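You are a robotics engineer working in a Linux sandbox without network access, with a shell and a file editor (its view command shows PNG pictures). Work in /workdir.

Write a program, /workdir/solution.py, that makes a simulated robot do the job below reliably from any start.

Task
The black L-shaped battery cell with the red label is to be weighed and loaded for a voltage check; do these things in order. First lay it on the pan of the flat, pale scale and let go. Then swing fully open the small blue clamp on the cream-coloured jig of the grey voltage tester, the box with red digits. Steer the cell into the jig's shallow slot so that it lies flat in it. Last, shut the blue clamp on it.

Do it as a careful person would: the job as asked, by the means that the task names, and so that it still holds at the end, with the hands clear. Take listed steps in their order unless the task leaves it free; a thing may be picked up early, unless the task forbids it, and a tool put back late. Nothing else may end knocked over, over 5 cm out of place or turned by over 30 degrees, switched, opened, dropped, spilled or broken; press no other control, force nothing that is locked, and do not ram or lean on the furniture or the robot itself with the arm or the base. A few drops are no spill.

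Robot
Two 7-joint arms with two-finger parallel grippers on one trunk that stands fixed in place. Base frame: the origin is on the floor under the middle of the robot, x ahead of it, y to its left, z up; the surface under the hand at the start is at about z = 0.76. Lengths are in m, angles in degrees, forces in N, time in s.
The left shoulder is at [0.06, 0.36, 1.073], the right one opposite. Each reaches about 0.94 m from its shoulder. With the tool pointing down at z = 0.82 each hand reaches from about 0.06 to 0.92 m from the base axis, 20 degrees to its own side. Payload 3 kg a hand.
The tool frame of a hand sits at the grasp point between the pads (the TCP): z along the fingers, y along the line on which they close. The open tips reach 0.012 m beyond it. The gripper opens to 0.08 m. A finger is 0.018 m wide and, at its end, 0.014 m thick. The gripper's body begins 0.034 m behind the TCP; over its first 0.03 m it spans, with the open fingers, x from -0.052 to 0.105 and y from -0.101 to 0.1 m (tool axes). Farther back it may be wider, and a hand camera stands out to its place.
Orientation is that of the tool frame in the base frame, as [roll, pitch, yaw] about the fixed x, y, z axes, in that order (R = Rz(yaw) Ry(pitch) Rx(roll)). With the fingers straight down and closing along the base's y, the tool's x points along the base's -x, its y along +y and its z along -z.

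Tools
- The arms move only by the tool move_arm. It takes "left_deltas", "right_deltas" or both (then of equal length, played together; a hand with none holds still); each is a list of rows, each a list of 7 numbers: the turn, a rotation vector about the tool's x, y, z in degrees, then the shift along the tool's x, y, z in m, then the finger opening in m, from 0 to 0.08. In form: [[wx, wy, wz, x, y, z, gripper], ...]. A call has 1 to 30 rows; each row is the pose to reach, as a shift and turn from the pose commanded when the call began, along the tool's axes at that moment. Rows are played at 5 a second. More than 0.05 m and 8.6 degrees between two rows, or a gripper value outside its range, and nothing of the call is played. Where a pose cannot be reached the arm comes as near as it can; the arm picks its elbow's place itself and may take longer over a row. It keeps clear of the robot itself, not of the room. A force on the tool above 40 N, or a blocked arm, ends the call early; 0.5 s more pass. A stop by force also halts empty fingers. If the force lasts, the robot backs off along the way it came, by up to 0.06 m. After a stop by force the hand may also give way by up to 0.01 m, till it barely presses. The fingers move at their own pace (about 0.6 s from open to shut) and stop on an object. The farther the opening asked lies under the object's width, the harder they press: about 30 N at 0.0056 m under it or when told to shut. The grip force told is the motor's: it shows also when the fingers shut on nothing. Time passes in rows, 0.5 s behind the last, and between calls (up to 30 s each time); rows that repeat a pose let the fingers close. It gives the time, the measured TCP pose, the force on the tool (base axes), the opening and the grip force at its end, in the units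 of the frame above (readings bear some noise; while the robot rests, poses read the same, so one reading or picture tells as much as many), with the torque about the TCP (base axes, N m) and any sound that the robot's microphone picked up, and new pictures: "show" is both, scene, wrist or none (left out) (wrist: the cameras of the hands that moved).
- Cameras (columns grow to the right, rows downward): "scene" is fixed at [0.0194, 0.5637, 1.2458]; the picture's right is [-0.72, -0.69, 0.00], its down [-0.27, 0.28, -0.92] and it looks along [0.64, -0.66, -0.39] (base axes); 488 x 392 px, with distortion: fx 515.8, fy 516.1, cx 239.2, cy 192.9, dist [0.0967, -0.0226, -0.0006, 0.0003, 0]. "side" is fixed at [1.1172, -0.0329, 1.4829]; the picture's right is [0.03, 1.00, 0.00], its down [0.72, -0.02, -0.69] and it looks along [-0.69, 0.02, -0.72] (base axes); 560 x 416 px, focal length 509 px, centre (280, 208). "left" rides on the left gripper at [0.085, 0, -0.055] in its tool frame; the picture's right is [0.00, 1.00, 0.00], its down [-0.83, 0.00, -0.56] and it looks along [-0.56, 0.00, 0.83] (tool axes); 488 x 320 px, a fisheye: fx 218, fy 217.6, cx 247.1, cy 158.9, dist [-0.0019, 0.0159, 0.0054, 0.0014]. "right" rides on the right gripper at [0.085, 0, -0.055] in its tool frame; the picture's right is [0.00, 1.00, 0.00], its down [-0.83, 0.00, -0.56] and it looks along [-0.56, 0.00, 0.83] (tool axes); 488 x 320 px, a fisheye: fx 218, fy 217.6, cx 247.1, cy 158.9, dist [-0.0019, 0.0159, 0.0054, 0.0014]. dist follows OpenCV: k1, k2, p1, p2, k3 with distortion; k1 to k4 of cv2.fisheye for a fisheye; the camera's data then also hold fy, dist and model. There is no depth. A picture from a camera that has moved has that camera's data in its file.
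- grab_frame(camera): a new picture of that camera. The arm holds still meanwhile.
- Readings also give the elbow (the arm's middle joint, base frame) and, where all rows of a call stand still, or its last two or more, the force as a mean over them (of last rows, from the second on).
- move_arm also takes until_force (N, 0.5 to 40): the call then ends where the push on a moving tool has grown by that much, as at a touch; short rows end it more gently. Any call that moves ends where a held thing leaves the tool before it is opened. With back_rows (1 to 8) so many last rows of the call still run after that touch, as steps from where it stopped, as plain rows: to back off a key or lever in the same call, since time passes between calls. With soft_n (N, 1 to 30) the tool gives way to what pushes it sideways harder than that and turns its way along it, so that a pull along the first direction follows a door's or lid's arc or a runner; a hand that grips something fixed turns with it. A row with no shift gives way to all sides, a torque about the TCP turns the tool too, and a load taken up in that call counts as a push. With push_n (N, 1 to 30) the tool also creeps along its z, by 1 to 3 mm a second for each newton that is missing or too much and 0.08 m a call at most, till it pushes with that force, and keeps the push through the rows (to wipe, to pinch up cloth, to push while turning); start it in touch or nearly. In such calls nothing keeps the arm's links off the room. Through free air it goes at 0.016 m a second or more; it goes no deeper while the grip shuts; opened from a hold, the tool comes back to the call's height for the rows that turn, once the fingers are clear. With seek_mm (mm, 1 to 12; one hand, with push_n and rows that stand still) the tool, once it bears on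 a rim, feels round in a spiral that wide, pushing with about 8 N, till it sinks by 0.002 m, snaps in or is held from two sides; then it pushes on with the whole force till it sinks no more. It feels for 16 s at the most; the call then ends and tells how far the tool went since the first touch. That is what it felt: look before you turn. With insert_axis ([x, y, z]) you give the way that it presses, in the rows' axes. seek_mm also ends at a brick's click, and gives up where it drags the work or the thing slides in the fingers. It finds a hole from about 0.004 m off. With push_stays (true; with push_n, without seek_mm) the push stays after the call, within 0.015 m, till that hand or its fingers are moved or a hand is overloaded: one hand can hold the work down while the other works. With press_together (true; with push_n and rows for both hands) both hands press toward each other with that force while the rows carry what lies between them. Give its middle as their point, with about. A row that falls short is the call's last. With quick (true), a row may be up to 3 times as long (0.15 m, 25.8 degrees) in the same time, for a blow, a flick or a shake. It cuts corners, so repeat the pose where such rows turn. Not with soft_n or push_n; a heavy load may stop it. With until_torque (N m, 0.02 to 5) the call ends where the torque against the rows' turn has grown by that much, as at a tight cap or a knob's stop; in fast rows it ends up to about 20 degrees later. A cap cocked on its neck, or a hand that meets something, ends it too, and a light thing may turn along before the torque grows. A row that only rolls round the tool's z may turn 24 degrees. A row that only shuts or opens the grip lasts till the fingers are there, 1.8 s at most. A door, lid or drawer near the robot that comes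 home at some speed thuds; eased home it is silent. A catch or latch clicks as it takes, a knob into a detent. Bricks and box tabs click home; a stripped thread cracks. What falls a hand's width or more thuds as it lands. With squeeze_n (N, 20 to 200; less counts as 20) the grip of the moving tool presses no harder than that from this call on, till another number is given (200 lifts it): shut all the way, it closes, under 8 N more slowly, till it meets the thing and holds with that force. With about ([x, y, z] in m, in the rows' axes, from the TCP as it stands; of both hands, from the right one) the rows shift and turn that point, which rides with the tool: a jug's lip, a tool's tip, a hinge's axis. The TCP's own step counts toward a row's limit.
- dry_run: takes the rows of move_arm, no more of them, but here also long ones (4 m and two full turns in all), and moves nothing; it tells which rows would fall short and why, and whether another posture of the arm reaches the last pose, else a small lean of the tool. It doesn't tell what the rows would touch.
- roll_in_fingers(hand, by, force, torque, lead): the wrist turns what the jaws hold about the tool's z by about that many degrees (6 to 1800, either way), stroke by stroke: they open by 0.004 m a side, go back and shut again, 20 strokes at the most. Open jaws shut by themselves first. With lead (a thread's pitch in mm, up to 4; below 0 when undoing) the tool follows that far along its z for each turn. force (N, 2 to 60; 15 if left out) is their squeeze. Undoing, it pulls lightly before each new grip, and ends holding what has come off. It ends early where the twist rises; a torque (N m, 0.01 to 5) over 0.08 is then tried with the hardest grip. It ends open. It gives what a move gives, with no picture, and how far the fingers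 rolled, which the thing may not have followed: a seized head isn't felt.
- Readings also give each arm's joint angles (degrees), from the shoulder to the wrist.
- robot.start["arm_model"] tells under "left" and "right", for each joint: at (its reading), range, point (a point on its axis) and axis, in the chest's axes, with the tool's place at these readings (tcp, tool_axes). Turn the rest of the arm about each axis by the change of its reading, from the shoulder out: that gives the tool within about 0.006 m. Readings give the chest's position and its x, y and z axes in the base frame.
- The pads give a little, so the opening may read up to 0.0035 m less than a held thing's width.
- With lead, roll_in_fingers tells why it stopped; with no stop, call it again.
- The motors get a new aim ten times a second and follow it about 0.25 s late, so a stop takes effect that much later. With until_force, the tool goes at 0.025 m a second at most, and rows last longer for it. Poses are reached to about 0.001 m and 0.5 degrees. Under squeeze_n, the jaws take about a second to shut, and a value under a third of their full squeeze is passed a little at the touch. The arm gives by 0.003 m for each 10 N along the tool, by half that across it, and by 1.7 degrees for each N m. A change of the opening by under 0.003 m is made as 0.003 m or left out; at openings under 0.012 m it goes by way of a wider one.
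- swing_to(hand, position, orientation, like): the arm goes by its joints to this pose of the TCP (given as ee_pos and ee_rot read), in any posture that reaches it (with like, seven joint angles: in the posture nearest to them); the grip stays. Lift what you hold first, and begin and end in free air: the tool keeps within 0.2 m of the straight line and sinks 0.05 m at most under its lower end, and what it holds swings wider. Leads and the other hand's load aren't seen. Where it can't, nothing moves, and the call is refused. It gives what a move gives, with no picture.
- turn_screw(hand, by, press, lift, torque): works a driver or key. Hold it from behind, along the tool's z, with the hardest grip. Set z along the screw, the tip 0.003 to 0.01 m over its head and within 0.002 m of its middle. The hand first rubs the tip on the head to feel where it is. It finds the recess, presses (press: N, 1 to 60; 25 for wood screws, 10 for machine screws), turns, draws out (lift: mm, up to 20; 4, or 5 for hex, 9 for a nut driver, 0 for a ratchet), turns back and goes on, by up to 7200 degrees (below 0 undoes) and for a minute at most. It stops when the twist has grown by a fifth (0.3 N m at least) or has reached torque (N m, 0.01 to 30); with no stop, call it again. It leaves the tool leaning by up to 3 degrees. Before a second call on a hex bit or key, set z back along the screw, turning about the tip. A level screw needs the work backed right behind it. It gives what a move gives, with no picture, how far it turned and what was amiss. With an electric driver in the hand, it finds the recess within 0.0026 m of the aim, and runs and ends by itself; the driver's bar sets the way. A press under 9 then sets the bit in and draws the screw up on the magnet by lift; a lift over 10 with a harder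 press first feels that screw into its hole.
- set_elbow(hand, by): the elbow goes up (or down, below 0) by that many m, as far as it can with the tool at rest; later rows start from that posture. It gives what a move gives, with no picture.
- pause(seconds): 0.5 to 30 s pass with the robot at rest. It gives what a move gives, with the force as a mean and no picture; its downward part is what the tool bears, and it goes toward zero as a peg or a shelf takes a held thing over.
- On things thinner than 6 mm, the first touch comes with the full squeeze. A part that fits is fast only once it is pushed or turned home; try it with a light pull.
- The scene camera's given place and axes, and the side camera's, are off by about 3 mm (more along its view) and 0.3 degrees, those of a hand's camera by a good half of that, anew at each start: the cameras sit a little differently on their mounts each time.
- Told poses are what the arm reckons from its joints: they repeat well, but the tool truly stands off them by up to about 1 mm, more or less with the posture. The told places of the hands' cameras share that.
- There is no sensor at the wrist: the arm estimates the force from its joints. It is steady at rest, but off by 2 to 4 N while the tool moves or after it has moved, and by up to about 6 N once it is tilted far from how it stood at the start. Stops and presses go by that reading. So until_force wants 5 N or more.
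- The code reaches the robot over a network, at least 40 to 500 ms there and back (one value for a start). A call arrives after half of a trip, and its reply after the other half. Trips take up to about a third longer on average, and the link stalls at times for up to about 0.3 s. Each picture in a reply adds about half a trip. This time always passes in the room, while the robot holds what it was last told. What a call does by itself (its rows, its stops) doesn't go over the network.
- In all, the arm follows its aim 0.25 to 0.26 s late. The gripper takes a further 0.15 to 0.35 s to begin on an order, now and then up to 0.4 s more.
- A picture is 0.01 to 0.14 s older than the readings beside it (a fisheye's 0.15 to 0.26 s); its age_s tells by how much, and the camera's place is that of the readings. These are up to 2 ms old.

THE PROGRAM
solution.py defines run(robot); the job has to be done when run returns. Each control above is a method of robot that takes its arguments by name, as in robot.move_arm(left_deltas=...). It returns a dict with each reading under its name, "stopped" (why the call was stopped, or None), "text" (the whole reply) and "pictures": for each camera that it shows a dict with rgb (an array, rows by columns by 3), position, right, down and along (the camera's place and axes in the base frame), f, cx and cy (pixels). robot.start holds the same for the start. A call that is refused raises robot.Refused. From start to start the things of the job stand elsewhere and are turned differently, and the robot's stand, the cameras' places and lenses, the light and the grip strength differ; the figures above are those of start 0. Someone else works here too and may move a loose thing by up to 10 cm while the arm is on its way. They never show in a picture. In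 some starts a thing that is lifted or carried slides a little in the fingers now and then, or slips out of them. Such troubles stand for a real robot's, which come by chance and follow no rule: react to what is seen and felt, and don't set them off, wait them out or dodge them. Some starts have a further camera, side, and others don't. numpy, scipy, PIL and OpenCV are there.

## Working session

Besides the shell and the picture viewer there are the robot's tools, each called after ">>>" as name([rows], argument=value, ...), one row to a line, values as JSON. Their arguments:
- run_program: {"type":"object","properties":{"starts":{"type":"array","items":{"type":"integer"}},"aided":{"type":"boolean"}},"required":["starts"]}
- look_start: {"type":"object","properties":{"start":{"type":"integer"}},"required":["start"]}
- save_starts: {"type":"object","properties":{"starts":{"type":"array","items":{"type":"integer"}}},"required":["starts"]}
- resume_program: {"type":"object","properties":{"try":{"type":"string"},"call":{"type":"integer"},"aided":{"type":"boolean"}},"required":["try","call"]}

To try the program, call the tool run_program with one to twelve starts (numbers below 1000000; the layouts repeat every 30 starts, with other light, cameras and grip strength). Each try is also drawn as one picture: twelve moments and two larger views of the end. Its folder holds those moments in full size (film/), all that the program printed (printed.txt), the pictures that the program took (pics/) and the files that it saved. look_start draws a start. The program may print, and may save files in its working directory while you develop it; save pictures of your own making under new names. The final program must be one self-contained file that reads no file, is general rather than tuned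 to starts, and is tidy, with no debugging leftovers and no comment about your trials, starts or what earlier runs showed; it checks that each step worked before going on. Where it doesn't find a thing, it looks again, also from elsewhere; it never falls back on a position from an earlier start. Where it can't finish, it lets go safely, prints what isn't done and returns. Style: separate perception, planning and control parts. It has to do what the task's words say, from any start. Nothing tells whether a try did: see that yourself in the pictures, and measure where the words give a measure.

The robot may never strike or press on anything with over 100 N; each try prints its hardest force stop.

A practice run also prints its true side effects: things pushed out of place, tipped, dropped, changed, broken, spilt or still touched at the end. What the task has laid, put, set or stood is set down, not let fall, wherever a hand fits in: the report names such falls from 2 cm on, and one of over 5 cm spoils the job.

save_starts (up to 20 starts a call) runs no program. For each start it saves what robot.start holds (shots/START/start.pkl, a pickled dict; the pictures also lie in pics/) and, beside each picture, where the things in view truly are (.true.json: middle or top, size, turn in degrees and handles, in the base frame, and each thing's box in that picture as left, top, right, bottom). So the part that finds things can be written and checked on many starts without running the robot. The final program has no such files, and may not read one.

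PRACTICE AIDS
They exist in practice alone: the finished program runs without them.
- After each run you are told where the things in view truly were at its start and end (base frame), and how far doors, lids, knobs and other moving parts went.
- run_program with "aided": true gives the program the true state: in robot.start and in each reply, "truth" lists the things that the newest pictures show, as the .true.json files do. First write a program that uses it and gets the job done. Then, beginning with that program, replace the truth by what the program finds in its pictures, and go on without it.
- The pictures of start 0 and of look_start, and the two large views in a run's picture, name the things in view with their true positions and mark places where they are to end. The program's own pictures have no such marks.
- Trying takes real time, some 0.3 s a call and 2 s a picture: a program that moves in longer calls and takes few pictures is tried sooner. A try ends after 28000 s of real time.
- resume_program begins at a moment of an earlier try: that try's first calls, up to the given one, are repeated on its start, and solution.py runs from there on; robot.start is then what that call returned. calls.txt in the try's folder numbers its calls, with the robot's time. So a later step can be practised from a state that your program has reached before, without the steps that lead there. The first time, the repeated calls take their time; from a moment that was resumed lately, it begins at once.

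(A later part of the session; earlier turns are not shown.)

View /workdir/v/a.png

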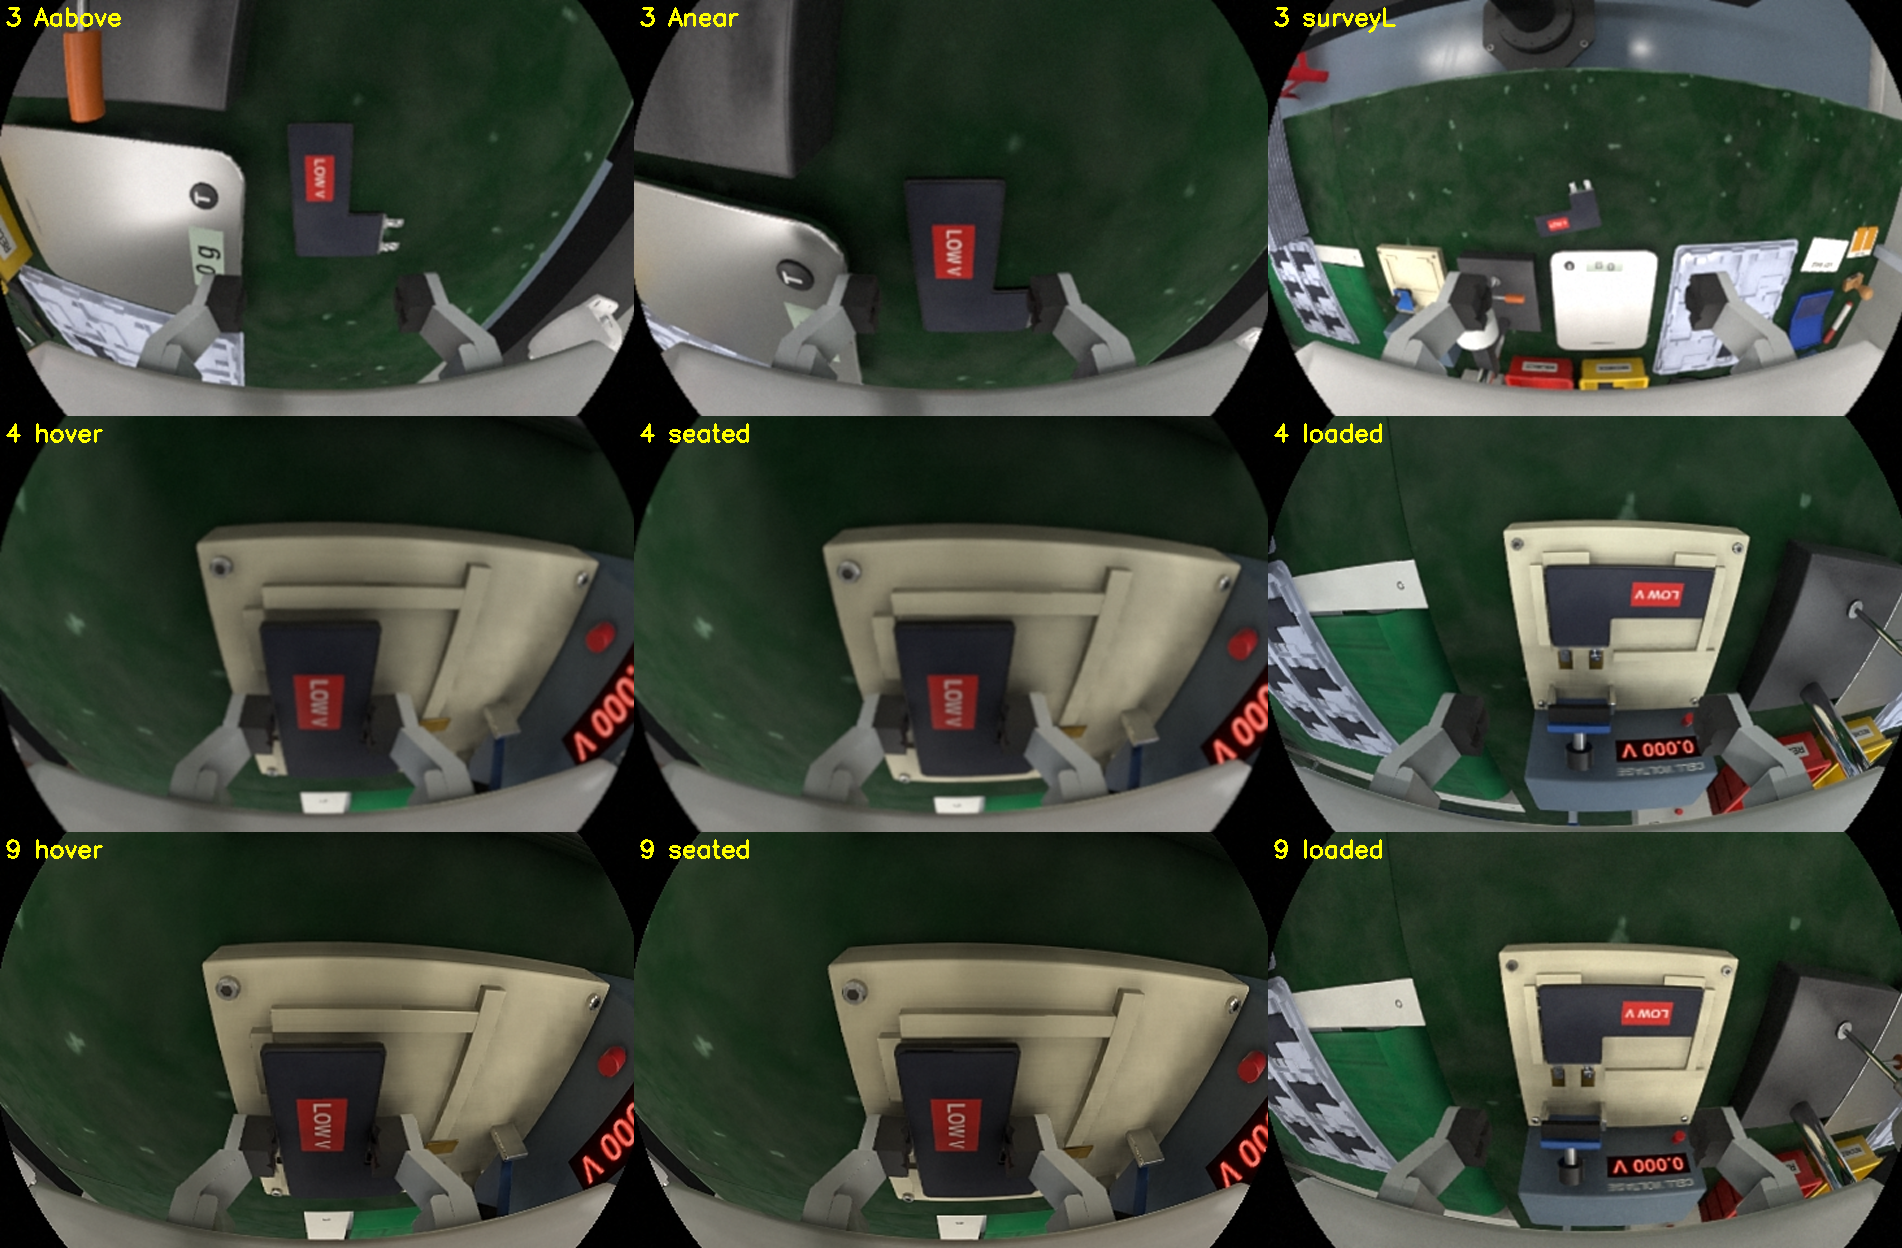

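```bash
cd /workdir; ls; ls dev runs; cat dev/cam.py; cat dev/base.py; cat dev/show.py
```

```text
dev
pics
runs
shots
solution.py
start0
v
dev:
__pycache__
ba0.py
base.py
cam.py
sheet.py
show.py
tab.py

runs:
003_start0
004_start0
005_start0
006_start1
006_start16
006_start18
006_start2
006_start23
006_start29
006_start3
006_start4
006_start5
006_start7
006_start8
006_start9
import numpy as np, cv2
class Cam:
    def __init__(s, p):
        s.rgb=p['rgb']; s.pos=np.array(p['position'],float)
        A=np.array([p['right'],p['down'],p['along']],float)
        u,_,vt=np.linalg.svd(A); s.A=u@vt
        s.fx=p['f']; s.fy=p.get('fy',p['f']); s.cx=p['cx']; s.cy=p['cy']
        s.model=p.get('model'); s.d=np.array(p.get('dist',[0]*5),float)
    def project(s,P):
        q=(np.asarray(P,float)-s.pos)@s.A.T
        x,y,z=q[...,0],q[...,1],q[...,2]
        if s.model=='fisheye':
            r=np.hypot(x,y)+1e-12; t=np.arctan2(r,z); t2=t*t; k=s.d
            m=t*(1+t2*(k[0]+t2*(k[1]+t2*(k[2]+t2*k[3]))))/r
            a,b=x*m,y*m
        else:
            z=np.maximum(z,1e-6); a,b=x/z,y/z; r2=np.minimum(a*a+b*b,1.5); k=s.d
            m=1+r2*(k[0]+r2*(k[1]+r2*k[4]))
            a,b=a*m+2*k[2]*a*b+k[3]*(r2+2*a*a), b*m+k[2]*(r2+2*b*b)+2*k[3]*a*b
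        return np.stack([s.fx*a+s.cx,s.fy*b+s.cy],-1)
    def ray(s,uv):
        uv=np.asarray(uv,float); a=(uv[...,0]-s.cx)/s.fx; b=(uv[...,1]-s.cy)/s.fy
        if s.model=='fisheye':
            td=np.hypot(a,b)+1e-12; t=td.copy(); k=s.d
            for _ in range(12):
                t2=t*t; t=td/(1+t2*(k[0]+t2*(k[1]+t2*(k[2]+t2*k[3]))))
            v=np.stack([a/td*np.sin(t),b/td*np.sin(t),np.cos(t)],-1)
        else:
            x,y=a.copy(),b.copy();k=s.d
            for _ in range(10):
                r2=x*x+y*y; m=1+r2*(k[0]+r2*(k[1]+r2*k[4])); x,y=a/m,b/m
            v=np.stack([x,y,np.ones_like(x)],-1); v/=np.linalg.norm(v,axis=-1,keepdims=True)
        return v@s.A
    def onz(s,uv,z):
        v=s.ray(uv); return s.pos+v*((z-s.pos[2])/v[...,2])[...,None]
    def warp(s,P,interp=cv2.INTER_CUBIC):
        uv=s.project(P).astype(np.float32)
        return cv2.remap(s.rgb,uv[...,0],uv[...,1],interp)
def plan(c,centre,yaw,half,res,grid=0.01):
    """picture with frame x to the right and frame y up"""
    u=np.arange(-half[0],half[0]+1e-9,res); v=np.arange(half[1],-half[1]-1e-9,-res)
    U,V=np.meshgrid(u,v); a=np.radians(yaw)
    P=np.stack([centre[0]+U*np.cos(a)-V*np.sin(a),centre[1]+U*np.sin(a)+V*np.cos(a),np.full_like(U,centre[2])],-1)
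    im=c.warp(P).copy()
    if grid:
        ov=im.copy()
        for k in range(-30,31):
            x=int(round((k*grid+half[0])/res)); y=int(round((half[1]-k*grid)/res))
            cv2.line(ov,(x,0),(x,im.shape[0]),(0,255,255) if k else (255,0,255),1); cv2.line(ov,(0,y),(im.shape[1],y),(0,255,255) if k else (255,0,255),1)
            cv2.putText(im,str(int(round(k*grid*1000))),(x+2,12),0,0.4,(255,128,0),1); cv2.putText(im,str(int(round(k*grid*1000))),(2,y-2),0,0.4,(255,128,0),1)
        im=cv2.addWeighted(im,0.7,ov,0.3,0)
    return im
def tri(obs):
    A=np.zeros((3,3)); b=np.zeros(3)
    for c,uv in obs:
        v=c.ray(np.array(uv,float)); M=np.eye(3)-np.outer(v,v); A+=M; b+=M@c.pos
    P=np.linalg.solve(A,b)
    return P,[round(float(np.linalg.norm(c.project(P)-uv)),2) for c,uv in obs]
import math, pickle
import numpy as np, cv2
from scipy.spatial.transform import Rotation as Rot
np.set_printoptions(precision=4,suppress=True)
def rot_of(rpy): return Rot.from_euler('xyz', rpy, degrees=True).as_matrix()
def Rz(a): return Rot.from_euler('z', a, degrees=True).as_matrix()
def Ry(a): return Rot.from_euler('y', a, degrees=True).as_matrix()
def Rx(a): return Rot.from_euler('x', a, degrees=True).as_matrix()
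DOWN = np.diag([-1., 1., -1.])
def down(yaw=0., pitch=0.): return Rz(yaw) @ Ry(pitch) @ DOWN
PICS=[]; TRUTH={}; LOG=open('log.txt','w')
def log(*a): print(*a,file=LOG,flush=True)
def note(r):
    for t in r.get('truth',[]):
        n=t['name']
        if n in('battery cell','cell tabs'): continue
        TRUTH[n]=t
class Arm:
    def __init__(s, robot, side):
        s.robot, s.side = robot, side
        s.read(robot.start); s.grip = s.opening; s.cp,s.cR=s.p.copy(),s.R.copy(); s.yaw=0.; s.pitch=0.
    def read(s, r):
        s.last = r
        s.p = np.array(r[s.side+'_ee_pos']); s.R = rot_of(r[s.side+'_ee_rot'])
        s.opening = r[s.side+'_opening']; s.force = np.array(r[s.side+'_wrist_force'])
        s.q = r[s.side+'_joint angles']
    def rows(s, poses):
        out = []
        for p, R, g in poses:
            out.append(list(Rot.from_matrix(s.cR.T @ R).as_rotvec(degrees=True)) + list(s.cR.T @ (p - s.cp)) + [g])
        return [[float(v) for v in r] for r in out]
    def play(s,poses,tag='',**kw):
        r = s.robot.move_arm(**{s.side+'_deltas': s.rows(poses)}, **kw)
        s.read(r)
        if r['stopped']:
            s.cp,s.cR=s.p.copy(),s.R.copy()
            y=math.degrees(math.atan2(-s.R[1,0],-s.R[0,0])); s.yaw+= (y-s.yaw+180)%360-180
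        else: s.cp,s.cR=poses[-1][0].copy(),poses[-1][1].copy()
        extra=[l for l in r['text'].split('\n') if not l.startswith(('t:','left_','right_','chest','left joints','right joints','stopped in'))]
        log(s.side,tag,'t',r['t'],'p',s.p,'err',((s.p-poses[-1][0])*1000).round(1),Rot.from_matrix(s.R@poses[-1][1].T).as_rotvec(degrees=True).round(1),'F',s.force,'op',s.opening,r[s.side+'_grasp_force'],'q',s.q,r['stopped'],extra)
        return r
    def go(s, p=None, yaw=None, pitch=None, grip=None, step=0.04, turn=8., hold=0, tag='', **kw):
        p = s.cp.copy() if p is None else np.array(p, float)
        yaw=s.yaw if yaw is None else yaw; pitch=s.pitch if pitch is None else pitch
        if grip is not None: s.grip = grip
        while True:
            n = max(1, math.ceil(np.linalg.norm(p - s.cp)/step), math.ceil(math.hypot(yaw-s.yaw,pitch-s.pitch)/turn))
            poses = [(s.cp + (p - s.cp)*k/n, down(s.yaw+(yaw-s.yaw)*k/n,s.pitch+(pitch-s.pitch)*k/n), s.grip) for k in range(1, n+1)]
            f=min(1,20/n)
            if f==1: poses += [poses[-1]]*hold
            else: poses=poses[:20]
            s.yaw+=(yaw-s.yaw)*f; s.pitch+=(pitch-s.pitch)*f
            r = s.play(poses,tag,**kw)
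            if f==1 or r['stopped']: return r
    def snap(s,name):
        r = s.robot.grab_frame(camera=s.side); note(r)
        p=r['pictures'][s.side]; PICS.append((name,p,s.p.copy(),s.R.copy(),dict(TRUTH),s.side,s.opening,[t['name'] for t in r.get('truth',[])])); pickle.dump(PICS,open('pics.pkl','wb'))
        for t in r.get('truth',[]):
            if t['name'] in('red-flagged battery cell','blue tester clamp','small steel-top scale'): log('   ',name,t['name'][:5],{k:v for k,v in t.items() if k in('centre','yaw','tilt','now','foot_top_z')})
        return p
import pickle,cv2,numpy as np,sys
def sheet(items,name,k=2,cols=2):
    ims=[]
    for n,rgb in items:
        im=cv2.resize(rgb,None,fx=k,fy=k,interpolation=cv2.INTER_CUBIC); cv2.putText(im,str(n),(5,25),0,0.8,(255,255,0),2); ims.append(im)
    H=max(i.shape[0] for i in ims); W=max(i.shape[1] for i in ims)
    ims=[np.pad(i,((0,H-i.shape[0]),(0,W-i.shape[1]),(0,0))) for i in ims]
    while len(ims)%cols: ims.append(ims[0]*0)
    cv2.imwrite(name,np.vstack([np.hstack(ims[i:i+cols]) for i in range(0,len(ims),cols)])[:,:,::-1])
if __name__=='__main__':
    P=pickle.load(open(sys.argv[1]+'/pics.pkl','rb'))
    k=float(sys.argv[2]); cols=int(sys.argv[3]); sel=sys.argv[4:]
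    sheet([(p[0],p[1]['rgb']) for p in P if not sel or p[0] in sel],'v/a.png',k,cols)
```

```bash
cd /workdir; cat solution.py; cat dev/ba0.py | head -120
```

```text
import sys; sys.path.insert(0,'/workdir/dev')
from base import *
def run(robot):
    note(robot.start); T=TRUTH
    L,R=Arm(robot,'left'),Arm(robot,'right')
    G=np.array([-0.010,-0.0135,0]); Z=np.array([0,0,1.]); CN='red-flagged battery cell'
    R.go([0.45,-0.2,1.08],0,15); L.go([0.45,0.2,1.08],0,15); L.snap('surveyL'); R.snap('surveyR')
    R.go([0.38,-0.45,1.08],0,0)
    jig=np.array(T['tester jig']['top'])
    def pick(tag):
        for k in range(4):
            c=np.array(T[CN]['centre']); cy=T[CN]['yaw']; z=T[CN]['foot_top_z'][0]
            g=c+Rz(cy)@G; g[2]=z+0.012
            phi=math.degrees(math.atan2(0.36-g[1],g[0]-0.06))
            yaw=(cy+phi+222)%360-222-phi
            if L.cp[2]>0.95: L.go([g[0],g[1],1.0],yaw,0,grip=0.06)
            L.go(g+Z*0.08,yaw,0,grip=0.06,tag='above'); L.snap(tag+'above')
            if np.linalg.norm(np.array(T[CN]['centre'])-c)>0.003: print('MOVED before above',c,T[CN]); continue
            L.go(g+Z*0.015,tag='near'); L.snap(tag+'near')
            if np.linalg.norm(np.array(T[CN]['centre'])-c)>0.003: print('MOVED before near',c,T[CN]); L.go(L.cp+Z*0.06); continue
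            r=L.go(g-Z*0.005,step=0.003,until_force=6,tag='touch')
            L.go(L.cp+Z*0.0003,grip=0.0,squeeze_n=25,hold=2,tag='shut')
            r=L.go([L.cp[0],L.cp[1],0.808],step=0.015,tag='lift'); L.snap(tag+'lifted')
            if L.opening>0.03 and not r['stopped']: return
            print('FAILED pick',r['stopped'],L.opening,T[CN]); L.go(L.cp+Z*0.06,grip=0.06); L.snap(tag+'lost')
    def carry(tag,goal):
        for k in range(3):
            pick(tag); lane=jig[0]-0.19
            ok=True
            for p,y in (([min(lane,L.cp[0]),L.cp[1],0.808],None),([lane,goal()[1],0.808],-90),([goal()[0]-0.12,goal()[1],0.808],-90)):
                r=L.go(p,y,tag='carry')
                if r['stopped'] or L.opening<0.03: ok=False; break
            if ok:
                L.snap(tag+'front'); r=L.go([*goal()[:2],0.806],tag='over'); L.snap(tag+'over')
                if not r['stopped'] and L.opening>0.03: return
            print('LOST',r['stopped'],L.opening); L.go(L.cp+Z*0.1,grip=0.06); L.snap(tag+'lost'); print(T[CN])
    def held(): 
        h=L.R.T@(np.array(T[CN]['centre'])-L.p); print('held',h*1000,T[CN]['yaw']-L.yaw,T[CN]['tilt']); return h
    pan=lambda: np.array(T['small steel-top scale pan']['top'])+Rz(-90)@G+Z*0.012
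    carry('A',pan); held()
    L.go(pan()-Z*0.005,step=0.003,until_force=6,tag='touch')
    L.go(L.cp+Z*0.0003,grip=0.05,hold=2,tag='open')
    L.go(L.cp+Z*0.08); L.snap('onpan')
    piv=jig+[0.073,-0.031,0.014]; k0=np.array([-0.036,0,0.027])
    def inspect(tag):
        if R.cp[2]>1: R.go(jig+[-0.02,-0.02,0.23])
        R.go(jig+[-0.01,-0.02,0.10],grip=0.08); R.snap(tag)
    def swing(a0,a1,tag):
        R.go(piv+Ry(a0)@k0+Z*0.045,grip=0.04); R.go(piv+Ry(a0)@k0,step=0.02)
        R.go(grip=0.0,squeeze_n=20,hold=2,tag='shut')
        R.play([(piv+Ry(a)@k0,down(0),0.0) for a in np.linspace(a0,a1,12)[1:]],tag='swing')
        R.go(grip=0.04,hold=2,tag='open'); R.go(R.cp+Z*0.05); inspect(tag)
    inspect('jig0')
    mid=np.random.uniform(5,57)
    swing(0,mid,'jigmid'); swing(T['blue tester clamp']['now'],65,'jigopen')
    R.go(R.cp+Z*0.12); R.go([0.38,-0.45,1.08])
    carry('B',lambda: jig+Rz(-90)@G+Z*0.012); h=held()
    g=jig-(L.R@h); g[2]=0.799
    L.go(g); L.snap('hover'); held()
    L.go(g-Z*0.014,step=0.002,until_force=6,tag='touch'); L.snap('seated')
    L.go(L.cp+Z*0.0003,grip=0.045,hold=2,tag='open')
    L.go(L.cp+Z*0.06); L.snap('jup')
    L.go([jig[0]-0.2,L.cp[1],0.9]); L.go([0.45,0.3,1.05])
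    inspect('loaded'); swing(62,-2,'done')
import sys; sys.path.insert(0,'dev')
from cam import *; import pickle, copy
from scipy.optimize import least_squares
from scipy.spatial.transform import Rotation as Rot
D=pickle.load(open('runs/003_start0/pics.pkl','rb'))
P={n:Cam(p) for n,p,_,_ in D}; TR={n:R for n,_,_,R in D}
o=lambda n,x,y:(n,np.array([x/2-0.25,y/2-0.25]))
org={'j90b':(90,110,0,0),'j07':(160,180,960,0),'j04':(160,200,0,660),'jtilt':(170,160,960,660)}
def z(n,x,y):
    a=org[n]; return (n,np.array([a[0]+(x-a[2])/6-0.5,a[1]+(y-a[3])/6-0.5]))
F={'knobtop':[o('j12',459,375),z('j07',1226,438),z('jtilt',1299,1030),o('j90',386,298),z('j90b',522,542)],
's1':[o('j12',379,157),o('j07',1277-976,259),o('jtilt',1350-976,840-640),o('j90',594,183),o('j90b',1603-976,228),o('j04',280,1001-640)],
's2':[o('j12',684,162),o('j07',1659-976,257),o('jtilt',1666-976,845-640),o('j90',565,403),o('j90b',1556-976,473),o('j04',699,1001-640)],
's3':[z('j90b',146,57),z('j07',1110,390),z('j04',143,1132),z('jtilt',1127,1171),o('j90',286,188)],
'c1':[o('j12',360,140),o('j07',1255-976,237),o('jtilt',1332-976,821-640),o('j90',613,167),o('j90b',1627-976,204),o('j04',255,975-640)],
'c2':[o('j12',700,146),o('j07',1679-976,237),o('jtilt',1680-976,828-640),o('j90',577,411),o('j90b',1571-976,481),o('j04',723,975-640)],
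'plate_front_top+y':[z('j90b',664,490),z('j07',1390,252),z('jtilt',1459,880),z('j04',422,1058)],
'plate_front_top-y':[z('j90b',622,233),z('j07',1114,248),z('jtilt',1175,880),z('j04',137,1050)],
'plate_back_top+y':[z('j07',1399,440),z('jtilt',1457,1172),z('j04',433,1200)],
'stemfoot':[z('j90b',580,360),z('j07',1247,278),z('j04',277,1085)],
'knobbottom':[z('j90b',560,440),z('j07',1236,365),z('jtilt',1306,968),z('j04',263,1185)],
'fence_end_top_in':[z('j90b',680,135+8),z('jtilt',1172,806)],
'box':[o('j12',386,502),o('j90',180,238),o('j90b',1052-976,330)],
}
names=list(F)
def cams(x):
    out={}
    for n,c in P.items():
        c=copy.copy(c); c.pos=c.pos+TR[n]@x[:3]; c.A=Rot.from_rotvec(x[3:6]).as_matrix()@c.A; out[n]=c
    return out
def res(x):
    C=cams(x); r=[]
    for i,k in enumerate(names):
        for n,uv in F[k]: r+=list(C[n].project(x[6+3*i:9+3*i])-uv)
    r+=list(x[:3]/0.003)+list(x[3:6]/0.005)
    r+=[(x[6+3*names.index(k)+2]-0.778)/0.0003 for k in('c1','c2')]
    return np.array(r)
x0=np.r_[np.zeros(6),np.concatenate([tri([(P[n],uv) for n,uv in F[k]])[0] for k in names])]
s=least_squares(res,x0,loss='soft_l1',f_scale=0.5)
print('mount',s.x[:3]*1000,np.degrees(s.x[3:6]), np.sqrt(np.mean(s.fun**2)))
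for i,k in enumerate(names): print(k,np.round((s.x[6+3*i:9+3*i]-[0.65,-0.13,0.778])*1000,1))
```

```bash
cd /workdir; python3 dev/show.py runs/006_start1 1.5 2 surveyL surveyR Aabove Anear Alifted Afront; cp v/a.png v/a1.png; python3 dev/show.py runs/006_start1 1.5 2 Aover onpan jig0 jigmid jigopen Bfront; cp v/a.png v/a2.png;  python3 dev/show.py runs/006_start1 1.5 2 Bover hover seated jup loaded done; cp v/a.png v/a3.png
```

```text
(no output)
```

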